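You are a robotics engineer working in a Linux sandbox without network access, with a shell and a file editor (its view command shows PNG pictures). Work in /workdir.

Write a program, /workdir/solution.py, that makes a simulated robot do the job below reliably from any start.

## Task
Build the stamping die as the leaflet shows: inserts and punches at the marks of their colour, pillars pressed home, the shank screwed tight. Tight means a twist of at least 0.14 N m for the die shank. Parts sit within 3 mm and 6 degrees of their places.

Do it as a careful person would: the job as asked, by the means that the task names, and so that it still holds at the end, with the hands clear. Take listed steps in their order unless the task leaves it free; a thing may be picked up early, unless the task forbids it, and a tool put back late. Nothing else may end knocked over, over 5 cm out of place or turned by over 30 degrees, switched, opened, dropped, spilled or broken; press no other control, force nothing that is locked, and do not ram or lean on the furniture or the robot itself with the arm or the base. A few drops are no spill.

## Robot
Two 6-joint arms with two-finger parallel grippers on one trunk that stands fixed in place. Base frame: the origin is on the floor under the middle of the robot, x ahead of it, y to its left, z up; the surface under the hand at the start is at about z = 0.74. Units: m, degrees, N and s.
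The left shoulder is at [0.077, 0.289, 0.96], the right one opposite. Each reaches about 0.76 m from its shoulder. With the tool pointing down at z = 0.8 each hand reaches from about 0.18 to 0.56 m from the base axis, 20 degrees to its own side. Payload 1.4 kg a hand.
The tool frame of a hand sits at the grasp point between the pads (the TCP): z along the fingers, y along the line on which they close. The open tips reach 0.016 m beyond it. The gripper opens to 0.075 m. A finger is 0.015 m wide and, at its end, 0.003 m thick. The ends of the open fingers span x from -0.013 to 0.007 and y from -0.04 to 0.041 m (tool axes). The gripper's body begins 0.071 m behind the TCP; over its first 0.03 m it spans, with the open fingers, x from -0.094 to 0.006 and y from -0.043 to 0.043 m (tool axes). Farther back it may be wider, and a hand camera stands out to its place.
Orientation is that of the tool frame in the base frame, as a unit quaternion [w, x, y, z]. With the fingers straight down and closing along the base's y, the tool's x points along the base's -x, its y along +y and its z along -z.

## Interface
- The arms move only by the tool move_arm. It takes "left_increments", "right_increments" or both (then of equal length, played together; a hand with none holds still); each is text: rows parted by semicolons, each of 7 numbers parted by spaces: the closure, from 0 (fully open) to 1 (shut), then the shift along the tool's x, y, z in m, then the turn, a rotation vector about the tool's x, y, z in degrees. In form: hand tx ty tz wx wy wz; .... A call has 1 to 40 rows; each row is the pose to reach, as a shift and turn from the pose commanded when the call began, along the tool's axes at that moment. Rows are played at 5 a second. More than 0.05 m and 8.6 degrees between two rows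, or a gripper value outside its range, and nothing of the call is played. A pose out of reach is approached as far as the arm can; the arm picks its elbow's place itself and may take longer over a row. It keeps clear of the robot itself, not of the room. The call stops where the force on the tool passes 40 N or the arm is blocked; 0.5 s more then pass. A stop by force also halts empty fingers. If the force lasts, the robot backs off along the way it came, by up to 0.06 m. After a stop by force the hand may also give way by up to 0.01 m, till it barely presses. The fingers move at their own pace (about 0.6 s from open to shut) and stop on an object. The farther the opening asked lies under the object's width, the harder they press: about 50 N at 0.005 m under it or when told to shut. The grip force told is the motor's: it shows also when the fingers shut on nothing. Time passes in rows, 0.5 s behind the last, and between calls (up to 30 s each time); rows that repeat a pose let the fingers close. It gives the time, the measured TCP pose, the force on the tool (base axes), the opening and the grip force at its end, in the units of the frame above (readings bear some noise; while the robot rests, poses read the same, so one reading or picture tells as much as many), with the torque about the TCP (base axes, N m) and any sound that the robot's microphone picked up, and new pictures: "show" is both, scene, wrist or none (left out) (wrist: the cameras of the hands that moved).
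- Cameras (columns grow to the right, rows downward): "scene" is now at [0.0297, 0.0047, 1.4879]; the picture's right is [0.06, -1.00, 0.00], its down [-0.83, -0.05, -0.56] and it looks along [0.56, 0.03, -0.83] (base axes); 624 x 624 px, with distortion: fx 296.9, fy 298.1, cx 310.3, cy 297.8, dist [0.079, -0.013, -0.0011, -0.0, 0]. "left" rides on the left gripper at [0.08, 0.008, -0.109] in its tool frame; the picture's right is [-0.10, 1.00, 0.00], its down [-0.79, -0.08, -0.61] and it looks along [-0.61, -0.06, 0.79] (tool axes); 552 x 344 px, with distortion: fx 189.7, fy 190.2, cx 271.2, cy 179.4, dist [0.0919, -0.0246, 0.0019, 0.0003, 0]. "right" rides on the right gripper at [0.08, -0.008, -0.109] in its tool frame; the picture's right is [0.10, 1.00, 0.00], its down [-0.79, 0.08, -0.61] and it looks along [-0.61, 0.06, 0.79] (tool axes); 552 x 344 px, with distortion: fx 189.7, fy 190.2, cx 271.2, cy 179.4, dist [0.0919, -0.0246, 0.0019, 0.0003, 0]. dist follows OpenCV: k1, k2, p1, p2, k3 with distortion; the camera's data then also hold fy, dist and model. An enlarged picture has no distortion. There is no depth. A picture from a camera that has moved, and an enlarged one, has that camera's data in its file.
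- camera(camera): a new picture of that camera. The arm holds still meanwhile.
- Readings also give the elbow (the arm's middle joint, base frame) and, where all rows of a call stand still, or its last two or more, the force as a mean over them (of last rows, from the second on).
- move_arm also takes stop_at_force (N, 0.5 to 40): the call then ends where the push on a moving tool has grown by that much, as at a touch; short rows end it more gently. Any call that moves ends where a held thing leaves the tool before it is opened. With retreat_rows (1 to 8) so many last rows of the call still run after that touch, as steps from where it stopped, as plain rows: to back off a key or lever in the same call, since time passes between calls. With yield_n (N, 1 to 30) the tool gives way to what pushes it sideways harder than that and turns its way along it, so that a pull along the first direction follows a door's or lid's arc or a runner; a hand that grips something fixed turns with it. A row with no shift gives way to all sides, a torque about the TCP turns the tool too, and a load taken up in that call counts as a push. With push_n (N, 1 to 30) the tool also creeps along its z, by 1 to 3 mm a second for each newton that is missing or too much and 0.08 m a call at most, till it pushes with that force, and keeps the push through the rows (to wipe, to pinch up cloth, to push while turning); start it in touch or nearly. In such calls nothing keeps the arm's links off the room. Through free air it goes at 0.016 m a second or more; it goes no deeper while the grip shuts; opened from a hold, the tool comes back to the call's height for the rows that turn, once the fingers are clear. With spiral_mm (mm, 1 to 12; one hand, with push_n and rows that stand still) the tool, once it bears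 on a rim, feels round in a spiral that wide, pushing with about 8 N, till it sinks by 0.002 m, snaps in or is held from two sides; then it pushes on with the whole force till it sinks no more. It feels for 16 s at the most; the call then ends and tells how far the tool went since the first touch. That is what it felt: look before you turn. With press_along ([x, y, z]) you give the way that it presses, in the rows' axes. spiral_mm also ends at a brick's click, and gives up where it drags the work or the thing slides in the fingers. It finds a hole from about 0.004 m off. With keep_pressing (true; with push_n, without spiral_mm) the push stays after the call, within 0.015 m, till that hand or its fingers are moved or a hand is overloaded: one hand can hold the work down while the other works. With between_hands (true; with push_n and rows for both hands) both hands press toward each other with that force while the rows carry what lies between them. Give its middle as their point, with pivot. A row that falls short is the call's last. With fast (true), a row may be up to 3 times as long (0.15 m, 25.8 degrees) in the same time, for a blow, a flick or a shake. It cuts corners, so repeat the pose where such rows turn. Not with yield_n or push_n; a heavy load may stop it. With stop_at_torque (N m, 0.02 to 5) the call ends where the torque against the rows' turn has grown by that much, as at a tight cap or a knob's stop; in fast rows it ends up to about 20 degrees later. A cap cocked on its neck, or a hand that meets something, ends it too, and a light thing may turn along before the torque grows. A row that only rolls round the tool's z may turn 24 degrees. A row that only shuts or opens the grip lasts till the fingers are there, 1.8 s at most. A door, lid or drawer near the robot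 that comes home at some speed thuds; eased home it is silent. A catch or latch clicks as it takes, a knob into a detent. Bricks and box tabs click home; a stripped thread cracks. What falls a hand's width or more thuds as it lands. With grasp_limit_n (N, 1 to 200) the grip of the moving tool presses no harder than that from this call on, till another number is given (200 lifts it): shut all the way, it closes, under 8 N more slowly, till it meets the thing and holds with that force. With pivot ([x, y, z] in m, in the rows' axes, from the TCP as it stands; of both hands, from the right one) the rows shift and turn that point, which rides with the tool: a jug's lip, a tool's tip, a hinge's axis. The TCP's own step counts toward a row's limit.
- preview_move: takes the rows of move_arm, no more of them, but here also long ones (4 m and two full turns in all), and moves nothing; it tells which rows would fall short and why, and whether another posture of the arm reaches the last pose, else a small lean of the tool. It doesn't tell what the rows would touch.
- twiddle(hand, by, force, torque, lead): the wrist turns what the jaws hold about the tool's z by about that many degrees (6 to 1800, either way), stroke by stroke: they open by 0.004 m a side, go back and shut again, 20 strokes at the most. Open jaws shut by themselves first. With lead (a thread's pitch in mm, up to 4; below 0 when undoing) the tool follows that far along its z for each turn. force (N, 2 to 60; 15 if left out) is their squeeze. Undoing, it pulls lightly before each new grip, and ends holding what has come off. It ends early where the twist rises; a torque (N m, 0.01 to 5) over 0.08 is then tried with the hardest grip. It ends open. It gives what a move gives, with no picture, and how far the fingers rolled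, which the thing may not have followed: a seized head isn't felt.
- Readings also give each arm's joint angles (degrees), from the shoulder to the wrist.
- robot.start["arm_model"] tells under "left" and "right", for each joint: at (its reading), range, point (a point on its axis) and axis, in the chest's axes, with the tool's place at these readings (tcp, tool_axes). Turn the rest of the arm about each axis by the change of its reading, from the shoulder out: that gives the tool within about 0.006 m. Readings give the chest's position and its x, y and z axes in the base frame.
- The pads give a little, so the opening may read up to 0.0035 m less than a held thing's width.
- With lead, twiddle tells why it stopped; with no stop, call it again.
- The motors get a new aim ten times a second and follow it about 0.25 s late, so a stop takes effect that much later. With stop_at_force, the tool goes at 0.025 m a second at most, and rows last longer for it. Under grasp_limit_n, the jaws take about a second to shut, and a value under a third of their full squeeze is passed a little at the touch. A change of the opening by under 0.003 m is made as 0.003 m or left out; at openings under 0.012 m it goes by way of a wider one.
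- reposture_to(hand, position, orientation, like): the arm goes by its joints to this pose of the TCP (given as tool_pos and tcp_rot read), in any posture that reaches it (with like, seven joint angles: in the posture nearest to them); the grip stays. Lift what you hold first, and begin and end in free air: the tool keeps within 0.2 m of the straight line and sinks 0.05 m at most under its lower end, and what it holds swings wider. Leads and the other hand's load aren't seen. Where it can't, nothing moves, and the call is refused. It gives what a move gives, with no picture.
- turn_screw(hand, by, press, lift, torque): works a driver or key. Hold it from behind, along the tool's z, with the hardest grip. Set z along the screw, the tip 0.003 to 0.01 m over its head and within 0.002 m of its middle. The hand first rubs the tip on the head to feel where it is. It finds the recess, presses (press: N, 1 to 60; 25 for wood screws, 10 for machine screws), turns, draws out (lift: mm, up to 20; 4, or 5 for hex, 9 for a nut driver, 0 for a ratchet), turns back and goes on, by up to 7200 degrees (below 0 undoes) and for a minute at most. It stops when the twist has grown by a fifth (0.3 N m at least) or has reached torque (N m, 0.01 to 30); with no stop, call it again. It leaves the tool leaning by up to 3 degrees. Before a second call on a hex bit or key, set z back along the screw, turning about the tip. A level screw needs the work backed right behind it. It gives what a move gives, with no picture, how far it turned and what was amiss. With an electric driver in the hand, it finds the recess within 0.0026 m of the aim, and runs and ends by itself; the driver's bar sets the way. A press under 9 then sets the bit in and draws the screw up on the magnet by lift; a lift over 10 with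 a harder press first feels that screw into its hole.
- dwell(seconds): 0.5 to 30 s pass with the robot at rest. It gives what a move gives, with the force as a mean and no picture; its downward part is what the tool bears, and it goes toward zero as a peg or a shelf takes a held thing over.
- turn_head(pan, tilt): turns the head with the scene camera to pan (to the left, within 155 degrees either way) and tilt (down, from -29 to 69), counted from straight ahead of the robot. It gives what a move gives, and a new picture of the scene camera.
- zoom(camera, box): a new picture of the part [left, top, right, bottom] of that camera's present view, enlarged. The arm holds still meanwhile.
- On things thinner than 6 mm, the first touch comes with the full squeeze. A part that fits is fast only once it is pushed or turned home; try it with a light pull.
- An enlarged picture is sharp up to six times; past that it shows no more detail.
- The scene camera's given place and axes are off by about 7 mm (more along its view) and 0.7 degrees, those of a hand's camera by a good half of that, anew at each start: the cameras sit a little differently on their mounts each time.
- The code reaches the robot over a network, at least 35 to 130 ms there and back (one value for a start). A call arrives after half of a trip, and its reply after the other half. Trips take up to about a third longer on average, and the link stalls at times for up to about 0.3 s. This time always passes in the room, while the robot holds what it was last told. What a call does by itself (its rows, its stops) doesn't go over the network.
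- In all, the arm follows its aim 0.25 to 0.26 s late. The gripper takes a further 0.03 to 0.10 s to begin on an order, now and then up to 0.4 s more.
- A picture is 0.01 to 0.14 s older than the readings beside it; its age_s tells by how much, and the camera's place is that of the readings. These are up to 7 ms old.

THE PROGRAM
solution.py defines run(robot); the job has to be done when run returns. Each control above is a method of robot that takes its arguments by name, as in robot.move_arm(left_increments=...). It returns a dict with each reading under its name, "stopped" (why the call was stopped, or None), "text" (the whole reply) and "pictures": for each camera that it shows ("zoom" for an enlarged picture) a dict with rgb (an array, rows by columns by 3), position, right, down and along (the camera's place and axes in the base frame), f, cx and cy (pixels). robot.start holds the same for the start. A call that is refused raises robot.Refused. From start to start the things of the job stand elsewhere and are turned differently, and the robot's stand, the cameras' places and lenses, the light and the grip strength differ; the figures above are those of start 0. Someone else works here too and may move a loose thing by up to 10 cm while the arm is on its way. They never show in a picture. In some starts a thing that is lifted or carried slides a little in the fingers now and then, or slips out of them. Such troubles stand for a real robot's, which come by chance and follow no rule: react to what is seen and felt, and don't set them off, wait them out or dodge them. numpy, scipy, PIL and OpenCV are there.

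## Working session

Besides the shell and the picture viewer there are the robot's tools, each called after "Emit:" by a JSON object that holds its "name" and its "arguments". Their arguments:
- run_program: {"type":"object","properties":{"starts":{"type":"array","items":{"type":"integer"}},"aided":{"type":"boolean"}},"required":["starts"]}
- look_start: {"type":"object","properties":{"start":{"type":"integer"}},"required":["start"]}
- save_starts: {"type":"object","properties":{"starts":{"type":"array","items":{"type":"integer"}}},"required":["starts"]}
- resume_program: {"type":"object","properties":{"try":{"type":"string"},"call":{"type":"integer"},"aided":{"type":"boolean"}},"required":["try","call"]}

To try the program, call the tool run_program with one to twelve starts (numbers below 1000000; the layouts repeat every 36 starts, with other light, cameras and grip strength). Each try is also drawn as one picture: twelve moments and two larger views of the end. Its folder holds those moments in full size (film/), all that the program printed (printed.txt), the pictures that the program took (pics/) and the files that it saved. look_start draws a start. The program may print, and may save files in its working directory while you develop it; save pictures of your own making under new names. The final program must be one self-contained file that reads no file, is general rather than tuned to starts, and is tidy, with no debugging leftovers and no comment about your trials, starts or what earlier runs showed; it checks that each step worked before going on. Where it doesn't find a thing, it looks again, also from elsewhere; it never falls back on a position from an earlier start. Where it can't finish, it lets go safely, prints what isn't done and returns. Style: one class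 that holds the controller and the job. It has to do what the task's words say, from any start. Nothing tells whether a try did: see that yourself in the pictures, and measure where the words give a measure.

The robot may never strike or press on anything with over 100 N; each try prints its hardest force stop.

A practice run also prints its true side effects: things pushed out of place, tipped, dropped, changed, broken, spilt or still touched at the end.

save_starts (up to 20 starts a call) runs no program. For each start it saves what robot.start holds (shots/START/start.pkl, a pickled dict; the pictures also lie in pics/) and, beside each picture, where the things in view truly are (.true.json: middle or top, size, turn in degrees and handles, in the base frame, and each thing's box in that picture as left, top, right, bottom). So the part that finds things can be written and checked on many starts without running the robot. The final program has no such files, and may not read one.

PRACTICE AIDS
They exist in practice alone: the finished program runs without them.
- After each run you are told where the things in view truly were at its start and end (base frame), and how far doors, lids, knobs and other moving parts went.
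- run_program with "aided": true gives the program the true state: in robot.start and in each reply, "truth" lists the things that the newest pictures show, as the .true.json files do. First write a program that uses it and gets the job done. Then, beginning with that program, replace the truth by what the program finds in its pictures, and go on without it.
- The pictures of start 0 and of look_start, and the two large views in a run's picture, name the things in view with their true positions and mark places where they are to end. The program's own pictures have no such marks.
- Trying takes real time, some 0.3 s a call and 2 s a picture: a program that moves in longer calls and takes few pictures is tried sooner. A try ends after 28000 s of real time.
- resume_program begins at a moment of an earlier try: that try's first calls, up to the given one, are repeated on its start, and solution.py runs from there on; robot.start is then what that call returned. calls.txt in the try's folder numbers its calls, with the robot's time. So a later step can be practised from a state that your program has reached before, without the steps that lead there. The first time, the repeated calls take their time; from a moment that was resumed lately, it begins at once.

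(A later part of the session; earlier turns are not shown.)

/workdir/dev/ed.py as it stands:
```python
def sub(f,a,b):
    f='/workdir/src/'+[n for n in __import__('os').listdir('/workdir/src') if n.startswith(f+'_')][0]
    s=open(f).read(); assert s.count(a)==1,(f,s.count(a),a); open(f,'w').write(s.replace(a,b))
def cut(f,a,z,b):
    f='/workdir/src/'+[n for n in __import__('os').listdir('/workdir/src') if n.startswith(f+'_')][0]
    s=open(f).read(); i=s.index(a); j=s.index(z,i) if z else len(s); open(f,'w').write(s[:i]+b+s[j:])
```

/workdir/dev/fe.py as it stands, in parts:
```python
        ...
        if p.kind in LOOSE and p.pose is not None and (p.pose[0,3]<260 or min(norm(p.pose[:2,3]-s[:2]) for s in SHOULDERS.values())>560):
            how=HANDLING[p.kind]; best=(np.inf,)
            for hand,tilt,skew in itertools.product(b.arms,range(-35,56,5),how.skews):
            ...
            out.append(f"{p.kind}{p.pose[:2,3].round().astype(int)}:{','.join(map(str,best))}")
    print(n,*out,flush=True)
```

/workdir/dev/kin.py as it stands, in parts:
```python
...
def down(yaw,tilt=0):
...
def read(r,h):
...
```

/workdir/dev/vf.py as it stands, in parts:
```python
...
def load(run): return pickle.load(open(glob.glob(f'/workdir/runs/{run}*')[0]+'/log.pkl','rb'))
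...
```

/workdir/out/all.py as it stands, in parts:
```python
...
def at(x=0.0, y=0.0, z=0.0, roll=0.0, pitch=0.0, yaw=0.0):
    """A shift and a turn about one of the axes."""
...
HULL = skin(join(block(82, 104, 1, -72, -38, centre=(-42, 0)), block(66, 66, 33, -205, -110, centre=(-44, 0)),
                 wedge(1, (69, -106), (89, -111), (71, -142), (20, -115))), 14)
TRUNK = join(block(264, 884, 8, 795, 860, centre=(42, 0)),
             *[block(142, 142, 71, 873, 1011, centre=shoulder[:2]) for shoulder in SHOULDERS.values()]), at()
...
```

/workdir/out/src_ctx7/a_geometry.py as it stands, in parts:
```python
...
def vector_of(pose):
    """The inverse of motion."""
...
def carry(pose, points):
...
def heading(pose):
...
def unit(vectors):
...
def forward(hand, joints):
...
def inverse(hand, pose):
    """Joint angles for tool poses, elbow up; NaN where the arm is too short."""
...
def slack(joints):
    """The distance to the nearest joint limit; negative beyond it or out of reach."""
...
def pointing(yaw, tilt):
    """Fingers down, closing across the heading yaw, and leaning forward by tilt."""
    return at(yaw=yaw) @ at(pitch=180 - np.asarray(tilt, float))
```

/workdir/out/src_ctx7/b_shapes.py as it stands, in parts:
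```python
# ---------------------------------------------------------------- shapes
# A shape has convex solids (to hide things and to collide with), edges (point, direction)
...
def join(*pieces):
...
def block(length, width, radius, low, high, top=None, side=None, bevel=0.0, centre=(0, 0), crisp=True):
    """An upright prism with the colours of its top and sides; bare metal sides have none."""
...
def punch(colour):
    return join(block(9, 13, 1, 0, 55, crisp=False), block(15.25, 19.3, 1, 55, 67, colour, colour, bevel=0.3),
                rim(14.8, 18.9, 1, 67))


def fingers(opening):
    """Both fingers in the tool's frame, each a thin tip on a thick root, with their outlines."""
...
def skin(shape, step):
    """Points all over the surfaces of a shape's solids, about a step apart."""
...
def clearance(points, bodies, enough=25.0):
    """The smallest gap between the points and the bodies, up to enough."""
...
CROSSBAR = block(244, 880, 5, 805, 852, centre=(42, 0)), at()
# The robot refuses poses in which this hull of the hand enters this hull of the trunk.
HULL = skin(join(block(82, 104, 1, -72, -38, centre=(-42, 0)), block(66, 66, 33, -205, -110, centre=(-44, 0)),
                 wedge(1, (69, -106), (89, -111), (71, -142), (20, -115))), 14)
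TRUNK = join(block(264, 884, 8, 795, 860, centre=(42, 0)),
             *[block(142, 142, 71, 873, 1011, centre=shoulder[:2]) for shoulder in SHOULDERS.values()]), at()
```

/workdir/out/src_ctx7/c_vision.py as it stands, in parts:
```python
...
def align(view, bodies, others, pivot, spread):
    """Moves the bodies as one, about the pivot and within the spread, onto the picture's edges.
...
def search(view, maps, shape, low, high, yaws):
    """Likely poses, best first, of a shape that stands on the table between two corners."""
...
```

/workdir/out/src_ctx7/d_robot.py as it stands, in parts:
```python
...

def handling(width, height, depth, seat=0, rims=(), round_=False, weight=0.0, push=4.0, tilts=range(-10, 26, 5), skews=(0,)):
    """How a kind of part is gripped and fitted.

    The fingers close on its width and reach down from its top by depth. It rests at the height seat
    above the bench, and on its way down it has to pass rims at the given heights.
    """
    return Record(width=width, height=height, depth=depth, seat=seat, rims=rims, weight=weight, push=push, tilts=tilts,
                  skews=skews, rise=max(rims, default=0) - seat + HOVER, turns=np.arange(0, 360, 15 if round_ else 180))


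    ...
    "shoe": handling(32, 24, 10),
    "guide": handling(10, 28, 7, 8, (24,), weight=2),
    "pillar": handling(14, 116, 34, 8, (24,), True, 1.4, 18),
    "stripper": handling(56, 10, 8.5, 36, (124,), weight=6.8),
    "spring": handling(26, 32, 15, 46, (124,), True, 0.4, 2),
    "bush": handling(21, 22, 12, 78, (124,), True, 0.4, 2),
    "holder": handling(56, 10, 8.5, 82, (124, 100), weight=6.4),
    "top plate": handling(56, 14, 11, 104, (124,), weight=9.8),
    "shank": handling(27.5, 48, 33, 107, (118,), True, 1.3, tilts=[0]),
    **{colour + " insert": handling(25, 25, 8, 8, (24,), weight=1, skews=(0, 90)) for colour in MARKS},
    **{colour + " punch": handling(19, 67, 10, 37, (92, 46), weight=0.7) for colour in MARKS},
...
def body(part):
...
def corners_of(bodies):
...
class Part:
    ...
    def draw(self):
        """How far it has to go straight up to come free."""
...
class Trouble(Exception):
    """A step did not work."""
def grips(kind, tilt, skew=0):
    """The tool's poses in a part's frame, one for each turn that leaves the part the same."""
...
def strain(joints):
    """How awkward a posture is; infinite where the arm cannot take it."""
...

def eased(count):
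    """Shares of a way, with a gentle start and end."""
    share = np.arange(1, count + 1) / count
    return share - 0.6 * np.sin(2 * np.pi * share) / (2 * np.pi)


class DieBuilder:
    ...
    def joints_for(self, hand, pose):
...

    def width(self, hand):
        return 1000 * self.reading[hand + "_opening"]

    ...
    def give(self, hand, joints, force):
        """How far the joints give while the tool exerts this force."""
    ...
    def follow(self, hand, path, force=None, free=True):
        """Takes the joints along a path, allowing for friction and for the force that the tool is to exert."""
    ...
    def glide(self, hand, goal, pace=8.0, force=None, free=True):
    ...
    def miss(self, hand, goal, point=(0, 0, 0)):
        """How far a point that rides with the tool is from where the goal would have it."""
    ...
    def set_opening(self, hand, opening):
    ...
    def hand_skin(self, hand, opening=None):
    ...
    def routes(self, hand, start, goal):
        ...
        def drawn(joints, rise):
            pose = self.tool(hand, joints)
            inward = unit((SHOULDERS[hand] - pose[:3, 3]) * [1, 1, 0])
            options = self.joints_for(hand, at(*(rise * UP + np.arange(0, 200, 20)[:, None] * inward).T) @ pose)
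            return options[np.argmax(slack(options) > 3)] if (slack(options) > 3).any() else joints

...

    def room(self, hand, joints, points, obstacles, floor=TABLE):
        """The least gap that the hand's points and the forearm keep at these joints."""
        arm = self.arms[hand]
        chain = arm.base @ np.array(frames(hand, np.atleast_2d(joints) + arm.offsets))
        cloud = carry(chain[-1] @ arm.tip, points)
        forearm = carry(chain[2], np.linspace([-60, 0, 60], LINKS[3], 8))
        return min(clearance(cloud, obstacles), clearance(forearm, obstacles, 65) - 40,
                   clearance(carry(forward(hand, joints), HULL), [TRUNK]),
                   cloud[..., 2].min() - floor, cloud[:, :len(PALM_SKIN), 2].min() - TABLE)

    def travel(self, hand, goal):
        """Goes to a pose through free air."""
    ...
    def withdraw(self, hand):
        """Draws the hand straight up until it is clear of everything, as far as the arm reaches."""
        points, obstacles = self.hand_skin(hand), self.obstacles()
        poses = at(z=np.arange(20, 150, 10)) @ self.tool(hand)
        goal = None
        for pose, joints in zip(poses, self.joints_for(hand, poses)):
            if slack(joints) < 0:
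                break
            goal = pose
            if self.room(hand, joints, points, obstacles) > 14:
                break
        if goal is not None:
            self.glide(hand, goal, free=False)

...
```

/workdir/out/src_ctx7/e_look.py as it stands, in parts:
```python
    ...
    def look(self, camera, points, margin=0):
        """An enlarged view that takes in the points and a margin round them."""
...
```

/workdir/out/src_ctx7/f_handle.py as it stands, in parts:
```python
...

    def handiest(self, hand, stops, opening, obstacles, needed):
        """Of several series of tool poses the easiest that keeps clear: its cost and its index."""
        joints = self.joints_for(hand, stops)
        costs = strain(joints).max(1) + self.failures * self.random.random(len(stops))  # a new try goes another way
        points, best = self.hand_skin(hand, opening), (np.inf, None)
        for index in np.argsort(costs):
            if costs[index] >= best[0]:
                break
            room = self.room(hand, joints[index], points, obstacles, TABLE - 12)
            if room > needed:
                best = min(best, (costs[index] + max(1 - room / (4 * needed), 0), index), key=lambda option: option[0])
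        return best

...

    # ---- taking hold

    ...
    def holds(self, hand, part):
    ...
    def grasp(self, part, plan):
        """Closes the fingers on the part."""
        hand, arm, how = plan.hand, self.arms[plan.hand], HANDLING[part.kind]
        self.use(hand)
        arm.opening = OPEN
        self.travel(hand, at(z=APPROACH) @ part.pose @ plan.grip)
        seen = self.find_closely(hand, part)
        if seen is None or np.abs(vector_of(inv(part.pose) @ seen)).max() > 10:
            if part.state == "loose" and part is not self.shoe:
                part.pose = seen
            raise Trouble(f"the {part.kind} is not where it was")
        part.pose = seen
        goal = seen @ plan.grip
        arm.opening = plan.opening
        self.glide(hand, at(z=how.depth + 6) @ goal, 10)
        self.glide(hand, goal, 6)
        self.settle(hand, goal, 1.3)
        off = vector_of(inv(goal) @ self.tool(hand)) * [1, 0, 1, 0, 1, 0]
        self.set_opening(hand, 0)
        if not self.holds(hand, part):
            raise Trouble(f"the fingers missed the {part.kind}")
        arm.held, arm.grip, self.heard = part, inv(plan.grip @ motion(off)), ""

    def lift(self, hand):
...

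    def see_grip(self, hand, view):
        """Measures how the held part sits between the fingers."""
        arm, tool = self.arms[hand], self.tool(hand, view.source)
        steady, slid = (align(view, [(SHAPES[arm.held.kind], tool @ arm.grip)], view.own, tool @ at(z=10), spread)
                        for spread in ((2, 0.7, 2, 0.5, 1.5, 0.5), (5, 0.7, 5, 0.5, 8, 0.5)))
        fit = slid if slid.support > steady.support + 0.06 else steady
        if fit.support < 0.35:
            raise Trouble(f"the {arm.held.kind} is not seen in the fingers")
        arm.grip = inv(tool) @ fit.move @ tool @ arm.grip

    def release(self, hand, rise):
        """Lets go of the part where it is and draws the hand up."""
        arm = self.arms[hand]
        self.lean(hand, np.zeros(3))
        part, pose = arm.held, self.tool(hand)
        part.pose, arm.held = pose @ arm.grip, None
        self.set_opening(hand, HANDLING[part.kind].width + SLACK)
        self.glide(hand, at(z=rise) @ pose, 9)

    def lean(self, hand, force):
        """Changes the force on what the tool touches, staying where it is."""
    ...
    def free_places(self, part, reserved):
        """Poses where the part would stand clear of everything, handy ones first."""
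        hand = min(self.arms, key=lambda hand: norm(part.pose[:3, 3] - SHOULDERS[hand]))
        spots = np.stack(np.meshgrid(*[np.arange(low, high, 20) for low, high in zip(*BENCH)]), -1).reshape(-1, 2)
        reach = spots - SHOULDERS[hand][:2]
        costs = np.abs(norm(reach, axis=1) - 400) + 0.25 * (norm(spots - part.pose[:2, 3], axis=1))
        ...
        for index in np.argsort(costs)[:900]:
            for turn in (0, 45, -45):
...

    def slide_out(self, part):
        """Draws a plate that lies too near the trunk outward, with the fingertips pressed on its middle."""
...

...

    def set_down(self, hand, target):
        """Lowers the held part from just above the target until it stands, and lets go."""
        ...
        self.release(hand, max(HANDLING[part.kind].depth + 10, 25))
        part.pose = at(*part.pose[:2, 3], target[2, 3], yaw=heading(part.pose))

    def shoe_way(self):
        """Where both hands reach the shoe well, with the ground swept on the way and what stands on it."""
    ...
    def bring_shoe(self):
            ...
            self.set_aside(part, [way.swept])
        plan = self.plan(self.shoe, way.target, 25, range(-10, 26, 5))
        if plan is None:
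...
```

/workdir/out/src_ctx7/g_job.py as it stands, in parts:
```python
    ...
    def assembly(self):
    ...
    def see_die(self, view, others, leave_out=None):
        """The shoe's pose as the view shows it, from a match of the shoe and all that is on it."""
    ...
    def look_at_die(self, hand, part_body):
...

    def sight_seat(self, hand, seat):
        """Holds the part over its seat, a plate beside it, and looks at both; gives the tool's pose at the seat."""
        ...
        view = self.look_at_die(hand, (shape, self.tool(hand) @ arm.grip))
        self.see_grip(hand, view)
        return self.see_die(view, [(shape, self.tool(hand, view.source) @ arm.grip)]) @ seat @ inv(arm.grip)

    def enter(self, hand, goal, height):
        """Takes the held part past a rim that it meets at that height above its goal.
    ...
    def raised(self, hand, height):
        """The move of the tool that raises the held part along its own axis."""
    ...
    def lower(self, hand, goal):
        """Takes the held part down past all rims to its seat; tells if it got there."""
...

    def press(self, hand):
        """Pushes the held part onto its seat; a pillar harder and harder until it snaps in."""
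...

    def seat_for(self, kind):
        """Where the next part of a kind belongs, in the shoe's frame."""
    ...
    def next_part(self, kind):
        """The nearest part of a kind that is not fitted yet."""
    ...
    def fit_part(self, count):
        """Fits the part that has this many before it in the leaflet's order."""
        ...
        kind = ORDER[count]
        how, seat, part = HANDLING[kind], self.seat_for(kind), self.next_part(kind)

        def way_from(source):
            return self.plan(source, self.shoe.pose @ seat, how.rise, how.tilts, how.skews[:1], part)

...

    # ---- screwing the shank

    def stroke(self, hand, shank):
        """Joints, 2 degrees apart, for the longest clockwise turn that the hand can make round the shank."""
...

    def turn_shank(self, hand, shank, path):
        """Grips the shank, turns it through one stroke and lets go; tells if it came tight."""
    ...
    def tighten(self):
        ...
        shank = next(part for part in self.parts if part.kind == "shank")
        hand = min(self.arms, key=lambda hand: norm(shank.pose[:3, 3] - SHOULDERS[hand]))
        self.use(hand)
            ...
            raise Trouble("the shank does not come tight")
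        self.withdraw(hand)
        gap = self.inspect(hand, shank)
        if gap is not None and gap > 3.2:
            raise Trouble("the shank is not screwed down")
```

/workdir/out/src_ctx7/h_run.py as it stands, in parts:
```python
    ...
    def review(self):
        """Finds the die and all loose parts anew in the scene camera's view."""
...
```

```bash
cd /workdir/dev; cat > e1.py <<'E'
from ed import *
sub('a','''# ---------------------------------------------------------------- shapes''' if False else '''    return at(yaw=yaw) @ at(pitch=180 - np.asarray(tilt, float))
''','''    return at(yaw=yaw) @ at(pitch=180 - np.asarray(tilt, float))


def backed(poses, heights):
    """Tool poses drawn up by heights: along the fingers if that leads away from the trunk, else straight."""
    way = poses[..., :3, 2] / poses[..., 2:3, 2]
    way = np.where((way[..., :1] > 0) & (poses[..., :1, 3] < 280), way, UP)
    return at(*np.moveaxis(way * np.asarray(heights, float)[..., None], -1, 0)) @ poses
''')
sub('b','block(15.25, 19.3, 1, 55, 67, colour, colour, bevel=0.3),\n                rim(14.8, 18.9, 1, 67))','block(15.1, 19.1, 1, 55, 67, colour, colour, bevel=0.3),\n                rim(14.6, 18.6, 1, 67))')
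sub('b','block(264, 884, 8, 795, 860, centre=(42, 0))','block(272, 892, 8, 791, 864, centre=(42, 0))')
sub('b','block(142, 142, 71, 873, 1011, centre=shoulder[:2])','block(150, 150, 75, 869, 1015, centre=shoulder[:2])')
sub('b','# The robot refuses poses in which this hull of the hand enters this hull of the trunk.','# The robot refuses poses in which this hull of the hand, or a finger, enters this hull of the trunk.')
sub('d','8, (24,), weight=2)','8, (24,), weight=1.6)')
sub('d','weight=6.8','weight=5.8'); sub('d','weight=6.4','weight=5.8'); sub('d','weight=9.8','weight=2.8'); sub('d','weight=1, skews','weight=0.5, skews')
sub('d','''            options = self.joints_for(hand, at(*(rise * UP + np.arange(0, 200, 20)[:, None] * inward).T) @ pose)''',
'''            options = self.joints_for(hand, at(*(np.arange(0, 200, 20)[:, None] * inward).T) @ backed(pose, rise))''')
sub('d','''    def room(self, hand, joints, points, obstacles, floor=TABLE):
        """The least gap that the hand's points and the forearm keep at these joints."""''','''    def room(self, hand, joints, points, obstacles, floor=TABLE, push=0.0):
        """The least gap that the hand's points and the forearm keep at these joints, also while pushing down."""''')
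sub('d','''        return min(clearance(cloud, obstacles), clearance(forearm, obstacles, 65) - 40,
                   clearance(carry(forward(hand, joints), HULL), [TRUNK]),
''','''        aims = forward(hand, joints + self.give(hand, joints, -push * UP) if push else joints)
        return min(clearance(cloud, obstacles), clearance(forearm, obstacles, 65) - 40,
                   clearance(carry(aims, np.vstack([HULL, points[len(PALM_SKIN):]])), [TRUNK]),
''')
sub('d','''        """Draws the hand straight up until it is clear of everything, as far as the arm reaches."""''','''        """Draws the hand up until it is clear of everything, as far as the arm reaches."""''')
sub('d','poses = at(z=np.arange(20, 150, 10)) @ self.tool(hand)','poses = backed(self.tool(hand), np.arange(20, 150, 10))')

cut('f','    def handiest(','    # ---- taking hold','''    def handiest(self, hand, stops, opening, obstacles, needed, push=0.0):
        """Of several series of tool poses the easiest that keeps clear: its cost and its index."""
        joints = self.joints_for(hand, stops)
        costs = strain(joints).max(1) + self.failures * self.random.random(len(stops))  # a new try goes another way
        points, best = self.hand_skin(hand, opening), (np.inf, None)
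        for index in np.argsort(costs):
            if costs[index] >= best[0]:
                break
            room = self.room(hand, joints[index], points, obstacles, TABLE - 12, push)
            if room > needed:
                best = min(best, (costs[index] + max(1 - room / (4 * needed), 0), index), key=lambda option: option[0])
        return best

    def plan(self, part, target, source=None, fitting=False):
        """The easiest way to take a part from where it is, or from a source, to a target; None if there is none."""
        how, obstacles, plans = HANDLING[part.kind], self.obstacles(part), []
        source = part.pose if source is None else source
        tilts, skews, rise, push = (how.tilts, [0], how.rise, 1.5 * how.push) if fitting else (ANY_TILT, how.skews, 25, 0)
        for hand, tilt, skew in itertools.product(self.arms, tilts, skews):
            poses = grips(part.kind, tilt, skew)
            takes, leaves = (source @ poses)[:, None], (target @ poses)[:, None]
            takes = np.concatenate([at(z=part.draw()) @ takes, backed(takes, np.linspace(0, APPROACH, 3))], 1)
            leaves = at(z=np.linspace(0, rise, 3)) @ leaves
            bound = sum(strain(self.joints_for(hand, stops)).max(1).min() for stops in (takes, leaves))
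            plans.append(Record(hand=hand, takes=takes, leaves=leaves, poses=poses, cost=(tilt / 35) ** 2, bound=bound, twist=0))
        best = None
        for plan in sorted(plans, key=lambda plan: plan.cost + plan.bound):
            if plan.cost + plan.bound >= (best.cost if best else np.inf):
                break
            cost, leave = self.handiest(plan.hand, plan.leaves, how.width, obstacles, 0.5, push)
            for margin in (9, 5):
                plan.opening = min(how.width + 2 * margin, OPEN)
                more, take = self.handiest(plan.hand, plan.takes, plan.opening, obstacles, 2.5)
                if take is not None:
                    break
            plan.cost += cost + more + (9 - margin) / 4
            if plan.cost < (best.cost if best else np.inf):
                best, plan.grip = plan, plan.poses[take]
                plan.turn = at(yaw=how.turns[leave] - how.turns[take])
        return best

''')
sub('f','''        self.travel(hand, at(z=APPROACH) @ part.pose @ plan.grip)
''','''        self.travel(hand, backed(part.pose @ at(yaw=plan.twist) @ plan.grip, APPROACH))
''')
sub('f','''        part.pose = seen
        goal = seen @ plan.grip
        arm.opening = plan.opening
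        self.glide(hand, at(z=how.depth + 6) @ goal, 10)
''','''        part.pose = seen @ at(yaw=plan.twist)
        goal = part.pose @ plan.grip
        arm.opening = plan.opening + abs(plan.twist) * 0.7
        self.glide(hand, backed(goal, how.depth + 6), 10)
''')
cut('f','    def see_grip(','    def release(','''    def see_grip(self, hand, view, jarred=False):
        """Measures how the held part sits between the fingers; it may have slid down, or turned if it was jarred."""
        arm, tool = self.arms[hand], self.tool(hand, view.source)
        fits = []
        for drop in (0, 6, 12):
            pose = at(z=-drop) @ tool @ arm.grip
            fit = align(view, [(SHAPES[arm.held.kind], pose)], view.own, tool @ at(z=10), (2, 0.7, 2, 0.5, 5 if jarred else 1.5, 0.5))
            fits.append((fit.support - (drop > 0) * 0.06, fit.move @ pose))
        support, pose = max(fits, key=lambda fit: fit[0])
        if support < 0.35:
            raise Trouble(f"the {arm.held.kind} is not seen in the fingers")
        arm.grip = inv(tool) @ pose

''')
sub('f','''        self.glide(hand, at(z=rise) @ pose, 9)
''','''        self.glide(hand, at(z=rise) @ pose, 9)
''')
cut('f','    def slide_out(','    def set_down(','''    def slides(self, part):
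        """Shifts, shortest first, by which a part can slide freely to well within a hand's reach."""
        points, obstacles = carry(part.pose, skin(SHAPES[part.kind], 10)), self.obstacles(part)
        ways = at(yaw=np.arange(0, 360, 20))[:, :3, 0]
        for length in range(10, 200, 10):
            ways = [way for way in ways if clearance(points + length * way, obstacles) > 4]
            for way in ways:
                near, far = (at(*(share * way)) @ part.pose for share in (length - 10, length))
                if length > 10 and self.plan(part, near, near) and self.plan(part, far, far):
                    yield at(*(length * way))

    def drag(self, part):
        """Slides a plate that no hand can grip where it lies, with the fingertips pressed on its middle."""
        hand = self.nearest_hand(part.pose)
        reach = part.pose[:3, 3] - SHOULDERS[hand]
        yaws, tilts = np.array(list(itertools.product(range(-90, 91, 15), range(-30, 56, 5)))).T
        touches = (at(*part.pose[:2, 3], TABLE + HANDLING[part.kind].height + 6 * np.abs(np.sin(np.radians(tilts))))
                   @ pointing(yaws + np.degrees(np.arctan2(reach[1], reach[0])), tilts) @ at(z=-FINGER[0, 0]))
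        for shift in itertools.islice(self.slides(part), 8):
            stops = np.stack([touches, backed(touches, 20), shift @ touches], 1)
            _, best = self.handiest(hand, stops, 0, self.obstacles(part), 2.5, 8)
            if best is not None:
                break
        else:
            raise Trouble(f"the {part.kind} cannot be reached")
        self.use(hand)
        self.arms[hand].opening = 0
        self.travel(hand, stops[best, 1])
        self.glide(hand, at(z=-3) @ touches[best], 5, free=False)
        self.lean(hand, -20 * UP)
        self.glide(hand, shift @ self.tool(hand), 4, 8 * unit(shift[:3, 3]) - 20 * UP, False)
        self.lean(hand, np.zeros(3))
        self.glide(hand, at(z=30) @ self.tool(hand))
        part.pose = shift @ part.pose
        self.review()

    def twist_for(self, part):
        """The least angle by which the closing fingers have to turn the part to get a grip on it, or None."""
        points, obstacles = skin(SHAPES[part.kind], 10), self.obstacles(part)
        for twist in (0, 20, -20, 35, -35, 50, -50) if part.kind == "guide" else [0]:
            sweep = part.pose @ at(yaw=np.linspace(0, twist, 5))
            if (not twist or clearance(carry(sweep, points), obstacles) > 2) and self.plan(part, sweep[-1], sweep[-1]):
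                return twist
        return None

    def set_aside(self, part, reserved=(), suits=lambda pose: True):
        """Stands a part on a free place of the bench."""
        if part.kind in PLATES and self.twist_for(part) is None:
            self.drag(part)
        twist = None if part.pose is None else self.twist_for(part)
        if twist is None:
            raise Trouble(f"the {part.kind} cannot be reached")
        for target in itertools.islice(self.free_places(part, list(reserved)), 60):
            plan = suits(target) and self.plan(part, target, part.pose @ at(yaw=twist))
            if plan:
                break
        else:
            raise Trouble(f"there is no place to set the {part.kind} down")
        hand, arm, plan.twist = plan.hand, self.arms[plan.hand], twist
        self.grasp(part, plan)
        self.lift(hand)
        self.travel(hand, at(z=25) @ target @ plan.turn @ inv(arm.grip))
        self.see_grip(hand, self.look(hand, corners_of([(SHAPES[part.kind], self.tool(hand) @ arm.grip)]), 8))
        self.set_down(hand, target @ plan.turn)

    def put_away(self, hand):
        """Returns the held part to the rack, or stands it on a free place of the bench."""
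        arm = self.arms[hand]
        part = arm.held
        self.withdraw(hand)
        if part.state == "racked":
            goal = part.pose @ inv(arm.grip)
            self.travel(hand, goal @ self.raised(hand, part.draw()))
            self.set_down(hand, (self.enter(hand, goal, 20) or goal) @ arm.grip)
            return
        for place in itertools.islice(self.free_places(part, []), 90):
            places = place @ at(yaw=HANDLING[part.kind].turns)
            stops = at(z=[0, 25]) @ (places @ inv(arm.grip))[:, None]
            _, best = self.handiest(hand, stops, self.width(hand), self.obstacles(), 2.5)
            if best is not None:
                self.travel(hand, stops[best, 1])
                self.set_down(hand, places[best])
                return
        raise Trouble(f"there is no place to set the {part.kind} down")

''')
sub('f','self.set_down(hand, (self.enter(hand, goal, 20) or goal) @ arm.grip)','''entry = self.enter(hand, goal, 20)
            self.set_down(hand, (goal if entry is None else entry) @ arm.grip)''')
sub('f','''        part.pose = at(*part.pose[:2, 3], target[2, 3], yaw=heading(part.pose))
''','''        part.pose = at(*part.pose[:2, 3], target[2, 3], yaw=heading(part.pose))
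        part.state = "loose" if part.state == "stuck" else part.state
''')
sub('f','''        hand = min(self.arms, key=lambda hand: norm(part.pose[:3, 3] - SHOULDERS[hand]))
        spots''','''        hand = next((hand for hand, arm in self.arms.items() if arm.held is part), self.nearest_hand(part.pose))
        spots''')
sub('f','plan = self.plan(self.shoe, way.target, 25, range(-10, 26, 5))','plan = self.plan(self.shoe, way.target, fitting=True)')
sub('d','''    def width(self, hand):''','''    def nearest_hand(self, pose):
        return min(self.arms, key=lambda hand: norm(pose[:3, 3] - SHOULDERS[hand]))

    def width(self, hand):''')
sub('g','hand = min(self.arms, key=lambda hand: norm(shank.pose[:3, 3] - SHOULDERS[hand]))','hand = self.nearest_hand(shank.pose)')
sub('g','def sight_seat(self, hand, seat):','def sight_seat(self, hand, seat, jarred):')
sub('g','self.see_grip(hand, view)','self.see_grip(hand, view, jarred)')
cut('g','    def press(','    def seat_for(','''    def press(self, hand, goal):
        """Pushes the held part onto its seat, a pillar harder and harder until it snaps in; tells if it is there."""
        arm = self.arms[hand]
        for more in (0, 5, 10, 15):
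            self.lean(hand, -(HANDLING[arm.held.kind].push + more) * UP)
            if arm.held.kind != "pillar":
                return self.miss(hand, goal, arm.grip[:3, 3])[2] < HANDLING[arm.held.kind].proud + 1.5
            if "snap" in self.heard:
                return True
        return False

    def mount(self, part, seat, plan):
        """Carries the part to its seat and lets it go there."""
        hand, how = plan.hand, HANDLING[part.kind]
        self.grasp(part, plan)
        self.lift(hand)
        part.seat = seat @ plan.turn
        for tries in range(4 if part.state == "racked" else 2):
            goal = self.sight_seat(hand, part.seat, tries > 0)
            if self.lower(hand, goal) and self.press(hand, goal):
                break
            self.glide(hand, goal @ self.raised(hand, how.rise), force=how.weight * UP, free=False)
        else:
            raise Trouble(f"the {part.kind} does not go in")
        part.state = "fitted"
        self.release(hand, min(how.rise, 45))
        part.pose = self.shoe.pose @ part.seat

    def inspect(self, hand, part, proud):
        """Makes sure that a fitted part is at its seat, or at most so far above it; else notes where it is."""
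        self.set_opening(hand, OPEN)
        view = self.look_at_die(hand, body(part))
        shoe = self.see_die(view, [body(part)], part)
        others = [(SHAPES[other.kind], shoe @ other.seat) for other in self.assembly() if other is not part] + view.own
        seat, fits = shoe @ part.seat, []
        for rise, spread in [(0, (0.5, 0.5, 3, 0.4, 0.4, 0.4))] + [(rise, (1.5, 1.5, 4, 2, 4, 1)) for rise in (8, 18)]:
            pose = seat @ at(z=rise)
            fit = align(view, [(SHAPES[part.kind], pose)], others, pose, spread)
            fits.append((fit.support - (rise > 0) * 0.12, fit.move @ pose))
            if fit.support > 0.6:
                break
        support, pose = max(fits, key=lambda fit: fit[0])
        gap = (corners_of([(SHAPES[part.kind], pose)]) - corners_of([(SHAPES[part.kind], seat)]))[:, 2].max()
        if support < 0.33:
            part.state, part.pose = "loose", None
            raise Trouble(f"the {part.kind} is not seen at its seat")
        if gap > proud:
            part.state, part.pose = "stuck", self.shoe.pose @ inv(shoe) @ pose
            raise Trouble(f"the {part.kind} stands {gap:.0f} mm above its seat")

''')
cut('g','''
        def way_from(source):''','    # ---- screwing','''        plan = self.plan(part, self.shoe.pose @ seat, fitting=True)
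        if plan is None and part.state == "loose":
            self.set_aside(part, suits=lambda pose: self.plan(part, self.shoe.pose @ seat, pose, True))
            plan = self.plan(part, self.shoe.pose @ seat, fitting=True)
        if plan is None:
            raise Trouble(f"there is no way to take the {kind} to its seat")
        self.mount(part, seat, plan)
        self.inspect(plan.hand, part, HANDLING[kind].proud)

''')
sub('g','how, seat, part = HANDLING[kind], self.seat_for(kind), self.next_part(kind)','seat, part = self.seat_for(kind), self.next_part(kind)')
sub('d','''def handling(width, height, depth, seat=0, rims=(), round_=False, weight=0.0, push=4.0, tilts=range(-10, 26, 5), skews=(0,)):''','''def handling(width, height, depth, seat=0, rims=(), round_=False, weight=0.0, push=4.0, proud=3.5,
             tilts=range(-10, 26, 5), skews=(0,)):''')
sub('d','''    above the bench, and on its way down it has to pass rims at the given heights.''','''    above the bench, or by up to proud above that, and on its way down it has to pass rims at the given heights.''')
sub('d','''weight=weight, push=push, tilts=tilts,
                  skews=skews, rise=max(rims, default=0) - seat + HOVER, turns=np.arange(0, 360, 15 if round_ else 180))''','''weight=weight, push=push, proud=proud,
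                  tilts=tilts, skews=skews, rise=max(rims, default=seat) - seat + HOVER,
                  turns=np.arange(0, 360, 15 if round_ else 180))''')
sub('d','True, 1.3, tilts=[0])','True, 1.3, proud=8, tilts=[0])')
cut('g','    def turn_shank(',None,'''    def turn_shank(self, hand, shank, path, loads):
        """Grips the shank, turns it through one stroke or until it is tight, and lets go; adds to the loads felt."""
        self.follow(hand, path[1:7:2])
        idle = [self.twist(hand)]
        self.set_opening(hand, 0)
        if not self.holds(hand, shank):
            raise Trouble("the fingers missed the shank")
        place = 5
        while place < len(path) - 1 and not tight(loads):
            easy = max(loads[-3:]) < 0.08
            step = min(9 if easy else 1, len(path) - 1 - place)
            place += step
            self.follow(hand, path[place:place - step:-3][::-1], -3 * UP, False)
            loads.append(self.twist(hand) - np.median(idle[-5:]))
            if easy and loads[-1] < 0.08:
                idle.append(self.twist(hand))
        self.lean(hand, np.zeros(3))
        self.set_opening(hand, 44)

    def tighten(self):
        """Screws the shank down stroke by stroke until the twist has risen."""
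        self.fit_part(len(ORDER) - 1)
        shank = next(part for part in self.parts if part.kind == "shank")
        hand = self.nearest_hand(shank.pose)
        self.use(hand)
        path = self.stroke(hand, shank)
        self.travel(hand, at(z=40) @ self.tool(hand, path[len(path) // 6]))
        self.inspect(hand, shank, HANDLING["shank"].proud)
        path, loads = self.stroke(hand, shank), [0.0]
        self.arms[hand].opening = 44
        self.glide(hand, self.tool(hand, path[len(path) // 6]))
        self.follow(hand, path[len(path) // 6::-3])
        for _ in range(1 + 900 // len(path)):
            self.turn_shank(hand, shank, path, loads)
            if tight(loads):
                break
            self.follow(hand, path[::-3])
        else:
            raise Trouble("the shank does not come tight")
        self.withdraw(hand)
        self.inspect(hand, shank, 3.5)

''')
sub('d','''def eased(count):''','''def tight(loads):
    """Whether the twists felt while screwing (N m) show a tight screw."""
    return loads[-1] >= 0.4 or min(loads[-4:]) >= 0.22


def eased(count):''')
sub('h','''                self.withdraw(hand)
                self.travel(hand, at(z=part.draw() + 8) @ part.pose @ inv(arm.grip))
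                self.set_down(hand, part.pose)
''','''                self.put_away(hand)
''')
E
python e1.py && cat > fe.py.new <<'E'
E
python - <<'E'
s=open('/workdir/dev/fe.py').read()
i=s.index('            how=HANDLING'); j=s.index('    print(n,')
s=s[:i]+'''            t0=time.time(); tw=b.twist_for(p); o=f"{p.kind}{p.pose[:2,3].round().astype(int)}:"
            if tw is None and p.kind in PLATES: sh=next(b.slides(p),None); o+=f"slide{None if sh is None else sh[:2,3].round()}"
            elif tw is not None:
                P=p.pose@at(yaw=tw); pl=b.plan(p,P,P); o+=f"tw{tw},{pl.hand[0]},c{pl.cost:.1f},t{np.degrees(np.arccos(-pl.grip[2,2])):.0f}"
            else: o+='NONE'
            out.append(o+f'({time.time()-t0:.0f}s)')
'''+s[j:]
open('/workdir/dev/fe.py','w').write('import time\n'+s)
E
rm fe.py.new; python fe.py $(seq 0 17)
```

```text
0 guide[702 436]:tw0,l,c2.2,t50(0s) spring[ 634 -172]:tw0,r,c0.8,t30(0s) bush[ 653 -251]:tw0,r,c0.9,t30(0s) yellow insert[582 -15]:tw0,r,c1.0,t35(0s)
1 stripper[249 510]:tw0,l,c0.1,t0(0s) guide[662 494]:tw0,l,c2.6,t55(0s) spring[562 -47]:tw0,r,c0.5,t25(0s)
2 stripper[214 161]:slide[30.  0.](16s) spring[212 -97]:tw0,r,c0.0,t5(1s) spring[ 186 -377]:NONE(2s) yellow insert[ 174 -193]:NONE(2s) grey insert[ 236 -314]:tw0,r,c0.0,t5(0s)
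3 spring[ 626 -225]:tw0,r,c0.7,t25(0s) bush[ 622 -336]:tw0,r,c0.5,t25(0s) bush[ 236 -373]:tw0,r,c0.0,t5(0s)
4 stripper[226 285]:slide[20.  0.](1s) bush[ 227 -113]:tw0,r,c0.0,t5(1s)
5 bush[ 257 -387]:tw0,r,c0.0,t0(0s)
6 stripper[249 487]:tw0,l,c0.1,t0(0s) guide[663 499]:tw0,l,c2.1,t50(0s) spring[225  73]:tw0,l,c0.0,t0(0s)
7 bush[246 -67]:tw0,r,c0.0,t0(0s)
8 spring[ 247 -200]:tw0,r,c0.0,t0(0s) grey insert[223 -21]:tw0,l,c0.0,t0(0s)
9 stripper[235 359]:slide[20.  0.](1s) guide[221 194]:tw0,l,c0.7,t25(0s) bush[ 655 -161]:tw0,r,c1.0,t35(0s) blue insert[ 233 -151]:tw0,r,c0.1,t10(0s)
10 spring[601  24]:tw0,l,c1.0,t35(0s)
11 stripper[217 371]:slide[40.  0.](20s) bush[ 634 -387]:tw0,r,c0.7,t30(0s) red insert[ 218 -158]:tw0,r,c0.2,t5(0s)
12 stripper[234 391]:tw0,l,c1.6,t35(1s) red insert[ 239 -121]:tw0,r,c0.0,t0(0s)
13
14 guide[672 428]:tw0,l,c2.1,t50(0s) spring[ 229 -369]:tw0,r,c0.0,t5(0s) bush[231 127]:tw0,l,c0.0,t5(0s) blue insert[ 248 -248]:tw0,r,c0.1,t5(0s)
15 guide[626 481]:tw0,l,c0.9,t30(0s) spring[573 -47]:tw0,r,c0.7,t30(0s) bush[ 654 -246]:tw0,r,c1.0,t35(0s)
16 bush[ 600 -462]:tw0,r,c0.5,t25(0s) bush[ 695 -319]:tw0,r,c1.4,t40(0s) yellow insert[565 -43]:tw0,r,c0.9,t30(0s)
17 bush[723 -72]:tw0,r,c4.2,t55(0s) bush[712  49]:NONE(0s)
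```

```bash
cd /workdir; cat > dev/cfg.py <<'E'
def main(b):
    import pickle,re
    rnd=np.random.default_rng(1); out=[]; h='right'
    b.follow(h,np.linspace(b.joints(h),inverse(h,at(300,-250,960)@pointing(0,0)),12))
    cur=forward(h,b.arms[h].aim)
    while len(out)<520:
        y=rnd.uniform(-470,-20); z=rnd.choice([rnd.uniform(752,775),rnd.uniform(775,830),rnd.uniform(830,880)],p=[.45,.35,.2]); op=rnd.choice([0,30,45,75])
        yaw=np.degrees(np.arctan2(y+300,130))*.5+rnd.uniform(-70,70); tilt=rnd.uniform(-40,10)
        xs=np.linspace(270,150,39); P=at(xs,y,z)@pointing(yaw,tilt); q=inverse(h,P)
        ok=slack(q)>1
        if not ok[:22].all(): continue
        n=ok.argmin() if not ok.all() else 39
        P=np.concatenate([(at(20,0,60)@P[0])[None],P[:n]])
        steps=vector_of(inv(cur)@P)*[1e-3,1e-3,1e-3,1,1,1]
        text=';'.join(' '.join(f'{v:.5f}' for v in (1-op/75,*s)) for s in steps)
        try: r=b.robot._r.preview_move(right_increments=text)['text']
        except Exception as e: r='ERR '+str(e)
        out.append((op,P,r))
        if len(out)<6: print(r)
    pickle.dump(out,open('prev.pkl','wb'))
E
```

```text
(no output)
```

Emit:
{"name": "run_program", "arguments": {"starts": [2]}}

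```text
start 2: the program ran to its end; ended at 62 s after 521 calls; force stops 0; side effects: none; picture: runs/033_start2/film.png
truly, at the start (base frame, m): die shoe middle [0.394, -0.091, 0.752], turned -152.0 degrees; strip guide middle [0.367, 0.328, 0.754], turned 21.0 degrees; die spring middle [0.212, -0.097, 0.756], turned 116.0 degrees; bronze bush middle [0.534, -0.489, 0.751], turned -148.0 degrees; strip guide middle [0.517, 0.379, 0.754], turned 35.0 degrees; die spring middle [0.186, -0.377, 0.756], turned 72.0 degrees; bronze bush middle [0.361, -0.235, 0.751], turned -85.0 degrees; pilot insert middle [0.29, -0.342, 0.752], turned 110.0 degrees; pilot punch middle [0.44, -0.382, 0.778], turned -90.0 degrees; slot insert middle [0.174, -0.193, 0.752], turned -74.0 degrees; slot punch middle [0.44, -0.299, 0.779], turned -90.0 degrees; form insert middle [0.291, -0.29, 0.752], turned -144.0 degrees; form punch middle [0.44, -0.424, 0.778], turned -90.0 degrees; parting insert middle [0.236, -0.314, 0.752], turned 97.0 degrees; parting punch middle [0.44, -0.34, 0.778], turned -90.0 degrees; stripper plate middle [0.214, 0.161, 0.745], turned 72.0 degrees
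truly, at the end (base frame, m): die shoe middle [0.394, -0.091, 0.752], turned -152.0 degrees; strip guide middle [0.367, 0.328, 0.754], turned 21.0 degrees; die spring middle [0.212, -0.097, 0.756], turned 116.0 degrees; bronze bush middle [0.534, -0.489, 0.751], turned -148.0 degrees; strip guide middle [0.517, 0.379, 0.754], turned 35.0 degrees; die spring middle [0.186, -0.377, 0.756], turned 72.0 degrees; bronze bush middle [0.361, -0.235, 0.751], turned -85.0 degrees; pilot insert middle [0.29, -0.342, 0.752], turned 110.0 degrees; pilot punch middle [0.44, -0.382, 0.778], turned -90.0 degrees; slot insert middle [0.174, -0.193, 0.752], turned -74.0 degrees; slot punch middle [0.44, -0.299, 0.779], turned -90.0 degrees; form insert middle [0.291, -0.29, 0.752], turned -144.0 degrees; form punch middle [0.44, -0.424, 0.778], turned -90.0 degrees; parting insert middle [0.236, -0.314, 0.752], turned 97.0 degrees; parting punch middle [0.44, -0.34, 0.778], turned -90.0 degrees; stripper plate middle [0.214, 0.161, 0.745], turned 72.0 degrees
right hand would fall short: row 22, 23, 24, 25, 26, 27, 28, 29, 30, 31, 32, 33, 34, 35, 36, 37, 38, 39, 40 (row 22: the arm would meet the robot's body; short by 0.004 m and 0.0 degrees; no clear posture reaches the last pose from here)
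right hand would fall short: row 24, 25, 26, 27, 28, 29, 30, 31, 32, 33, 34, 35, 36, 37, 38, 39, 40 (row 24: the arm would meet the robot's body; short by 0.006 m and 0.0 degrees; no clear posture reaches the last pose from here)
right hand would fall short: row 31, 32, 33, 34, 35, 36, 37, 38, 39, 40 (row 31: the arm would meet the robot's body; short by 0.003 m and 0.0 degrees; no clear posture reaches the last pose from here)
right hand would fall short: row 1, 2, 3, 4, 5, 6, 7, 8, 9, 10, 11, 12, 13, 14, 15, 16, 17, 18, 19, 20, 21, 22, 23, 24, 25, 26, 27, 28, 29, 30, 31, 32, 33, 34, 35, 36, 37, 38, 39, 40 (row 1: the arm would meet the other arm; short by 0.071 m and 5.0 degrees; no clear posture reaches the last pose from here)
right hand would fall short: row 23, 24, 25, 26, 27, 28, 29, 30, 31, 32, 33, 34, 35, 36, 37, 38, 39, 40 (row 23: the arm would meet the robot's body; short by 0.004 m and 0.0 degrees; no clear posture reaches the last pose from here)
[1 t3 f0] real 114 cpu 2
```

```bash
cd /workdir/dev; cat > s11.py <<'E'
from lib import *
import re
from scipy.optimize import minimize
R=pickle.load(open('/workdir/runs/033_start2/prev.pkl','rb'))
D=[]
for op,P,r in R:
    m=re.search(r"\(row (\d+): (.*?); short by ([\d.]+) m and ([\d.]+)",r)
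    if m and 'body' in m[2] and int(m[1])>2:
        k=int(m[1])-1; D.append((op,at(1000*float(m[3]))@P[k],float(m[4]),True))
    elif not m and 'ERR' not in r: D.append((op,P[-1],0,False))
print(len(R),len(D),sum(d[3] for d in D))
op=np.array([d[0] for d in D]); T=np.array([d[1] for d in D]); hit=np.array([d[3] for d in D])
def sdbox(C,xf,zl,zh,ye=432):
    e=np.stack([C[...,0]-xf,np.maximum(zl-C[...,2],C[...,2]-zh),np.abs(C[...,1])-ye]); return np.sqrt((np.maximum(e,0)**2).sum(0))+np.minimum(e.max(0),0)
if __name__=='__main__':
    FS={o:skin(fingers(o),3) for o in set(op)}
    rows=[]
    for o,t,h in zip(op,T,hit):
        hl=clearance(carry(t,HULL),[TRUNK])+4; C=carry(t,FS[o]); s=sdbox(C,164,805,850)-10; j=s.argmin()
        rows.append((h,o,hl,s[j],*FS[o][j],*C[j]))
    rows=np.array(rows); H=rows[rows[:,0]>0]
    print('min of both',np.percentile(np.minimum(H[:,2],H[:,3]),[0,2,10,25,50,75,90,98,100]))
    F=H[H[:,2]>5]; print(len(F))
    for lo,hi in((-70,-45),(-45,-30),(-30,-15),(-15,0),(0,10),(10,16)):
        for nm,sel in(('front',F[:,4]>0),('back',F[:,4]<=0)):
            f=F[(F[:,6]>=lo)&(F[:,6]<hi)&sel]
            if len(f): print(lo,hi,nm,len(f),np.percentile(f[:,3],[0,10,50,90,100]).round(),'z',np.percentile(f[:,9],[0,50,100]).round())
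E
python s11.py
```

```text
520 419 385
min of both [-20.97 -12.08  -9.32  -7.07  -1.42   1.09   4.39  12.33  27.3 ]
123
-70 -45 front 2 [8. 8. 8. 8. 8.] z [837. 839. 840.]
-45 -30 front 2 [15. 17. 26. 35. 37.] z [851. 855. 858.]
-30 -15 front 11 [-5. -5. -1.  0.  1.] z [799. 804. 855.]
-15 0 front 13 [-7. -7. -1. 36. 39.] z [799. 805. 856.]
0 10 front 24 [-18.  -9.  -4.   6.  25.] z [798. 806. 857.]
0 10 back 1 [-9. -9. -9. -9. -9.] z [850. 850. 850.]
10 16 front 67 [-10.  -9.   0.  18.  32.] z [796. 835. 862.]
10 16 back 3 [-1. -1. -0.  0.  0.] z [859. 860. 860.]
```

```bash
cd /workdir/dev; cat > s12.py <<'E'
from s11 import *
names='xf zl zh zt f0 f1 f2 f3 b0 b1 b2 b3 t0 t1 t2 t3 k pf pb pw pz cx cz cx2 cz2 cx3 cz3 cw'.split()
p0=np.array([164,805,850, 12, 3,3,3,3, -7,-26,-46,-66, 2,6,15,20, 10, 0,-84,44,-68, 89,-111,69,-106,71,-142,3.])
W=np.linspace(0,1,7)[:,None]
def cloud(p):
    d=dict(zip(names,p)); zs=[d['zt'],-12,-40,-68]; out=[]
    for e in 'fb':
        L=np.array([[d[e+str(i)],d['t'+str(i)],zs[i]] for i in range(4)])
        out.append(np.vstack([a+(b-a)*W for a,b in zip(L,L[1:])]))
    F=np.vstack(out); F=np.tile(F,(len(op),1,1)); F[...,1]+=op[:,None]/2*d['k']/10
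    F=np.concatenate([F,F*[1,-1,1]],1)
    def ring(poly,hw):
        poly=np.array(poly,float); r=np.vstack([a+(b-a)*W for a,b in zip(poly,np.roll(poly,-1,0))]); return np.vstack([np.c_[r[:,0],np.full(len(r),y),r[:,1]] for y in(-hw,hw)])
    B=ring([(d['pf'],d['pz']),(d['pb'],d['pz']),(d['pb'],-110),(d['pf'],-110)],d['pw']); C=ring([(d['cx2'],d['cz2']),(d['cx'],d['cz']),(d['cx3'],d['cz3']),(20,-115)],d['cw'])
    return d,[F,np.tile(B,(len(op),1,1)),np.tile(C,(len(op),1,1))]
def sd(p):
    d,Ps=cloud(p); o=[]
    for P in Ps:
        C=carry(T,P); e=np.stack([np.hypot(C[...,0]-60,np.abs(C[...,1])-300)-61,np.maximum(883-C[...,2],C[...,2]-1001)]); c=(np.sqrt((np.maximum(e,0)**2).sum(0))+np.minimum(e.max(0),0)).min(1)
        o+=[sdbox(C,d['xf'],d['zl'],d['zh']).min(1),c]
    return np.array(o)-10
def res(p):
    v=sd(p).min(0); return np.r_[np.where(hit,v,np.minimum(v,0)),(p-p0)/8]
r=least_squares(res,p0,loss='cauchy',f_scale=1.5,diff_step=1e-3,x_scale=1); p=r.x
print(dict(zip(names,p.round().tolist()))); e=sd(p); v=e.min(0)
print(np.percentile(v[hit],[0,2,10,25,50,75,90,95,98,100]).round(1),np.bincount(e.argmin(0)[hit]), np.sort(v[~hit])[:6].round())
for i in np.flatnonzero(hit&(v>4)): print(op[i],T[i][:3,3].round(),inverse('right',T[i]).round(),e[:,i].round(),D[i][2])
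E
python s12.py
```

```text
520 419 385
{'xf': 159.0, 'zl': 797.0, 'zh': 854.0, 'zt': 13.0, 'f0': 2.0, 'f1': 3.0, 'f2': 2.0, 'f3': -3.0, 'b0': -6.0, 'b1': -26.0, 'b2': -46.0, 'b3': -66.0, 't0': 38.0, 't1': 41.0, 't2': 54.0, 't3': 17.0, 'k': -0.0, 'pf': 2.0, 'pb': -84.0, 'pw': 58.0, 'pz': -49.0, 'cx': 87.0, 'cz': -109.0, 'cx2': 72.0, 'cz2': -106.0, 'cx3': 66.0, 'cz3': -142.0, 'cw': -0.0}
[-18.7  -5.3  -1.2  -0.5  -0.    0.5   1.    1.9   8.1  12.4] [218   0 126   0  12  29] [-4. -3. -1. -1. -0. -0.]
45 [ 207. -331.  840.] [-16.   1. 140.  47.  -1.  10.] [17. 77. 34. 80. 92. 12.] 0.0
30 [ 206. -347.  827.] [-24.  -1. 144.  41.  -1.  17.] [ 5. 72. 15. 72. 75. 16.] 0.0
45 [ 202. -395.  773.] [-31.   5. 154.  15.  -2. -20.] [20. 99. 18. 73.  7. 21.] 0.0
75 [ 191. -374.  769.] [-24.   6. 155.  18.  -1. -24.] [18. 84. 17. 55. 10. 15.] 0.0
0 [ 209. -332.  878.] [-15. -22. 145.  50.   3.  25.] [ 17.  57.  63.  46. 109.   7.] 0.0
30 [ 252. -357.  757.] [-18.  17. 145.  15.   1.  11.] [ 52. 137.  48. 117.   4.  45.] 0.0
30 [ 206. -246.  831.] [ 20.   2. 141.  43.  -0.   1.] [21. 93. 31. 96. 80.  9.] 0.0
45 [ 222. -298.  812.] [ -1. -10. 154.  27.   3.  19.] [26. 76. 25. 61. 43.  5.] 0.0
45 [ 229. -243.  847.] [ 19.  -7. 142.  40.  -0.  -0.] [ 43. 106.  52. 107.  84.  12.] 0.0
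75 [ 228. -333.  849.] [-11.  -6. 141.  43.   0.   0.] [ 48. 102.  59. 104.  89.  10.] 0.0
45 [ 156. -429.  769.] [-45.  19. 142.  29.   3. -18.] [  8. 104.  19.  90.  22.  35.] 0.0
75 [ 154. -425.  762.] [-43.  24. 140.  31.   5. -18.] [  8. 108.  19.  94.  15.  40.] 0.0
75 [ 229. -244.  820.] [ 17.  -8. 150.  28.   2.  11.] [46. 95. 46. 83. 49.  9.] 0.0
75 [ 269. -273.  754.] [  4.  16. 147.  11.   3.  29.] [ 71. 138.  62. 103.   9.  72.] 0.0
0 [ 232. -248.  761.] [  9.   8. 155.  15.   5.  61.] [16. 96. 11. 52.  6. 97.] 0.0
```

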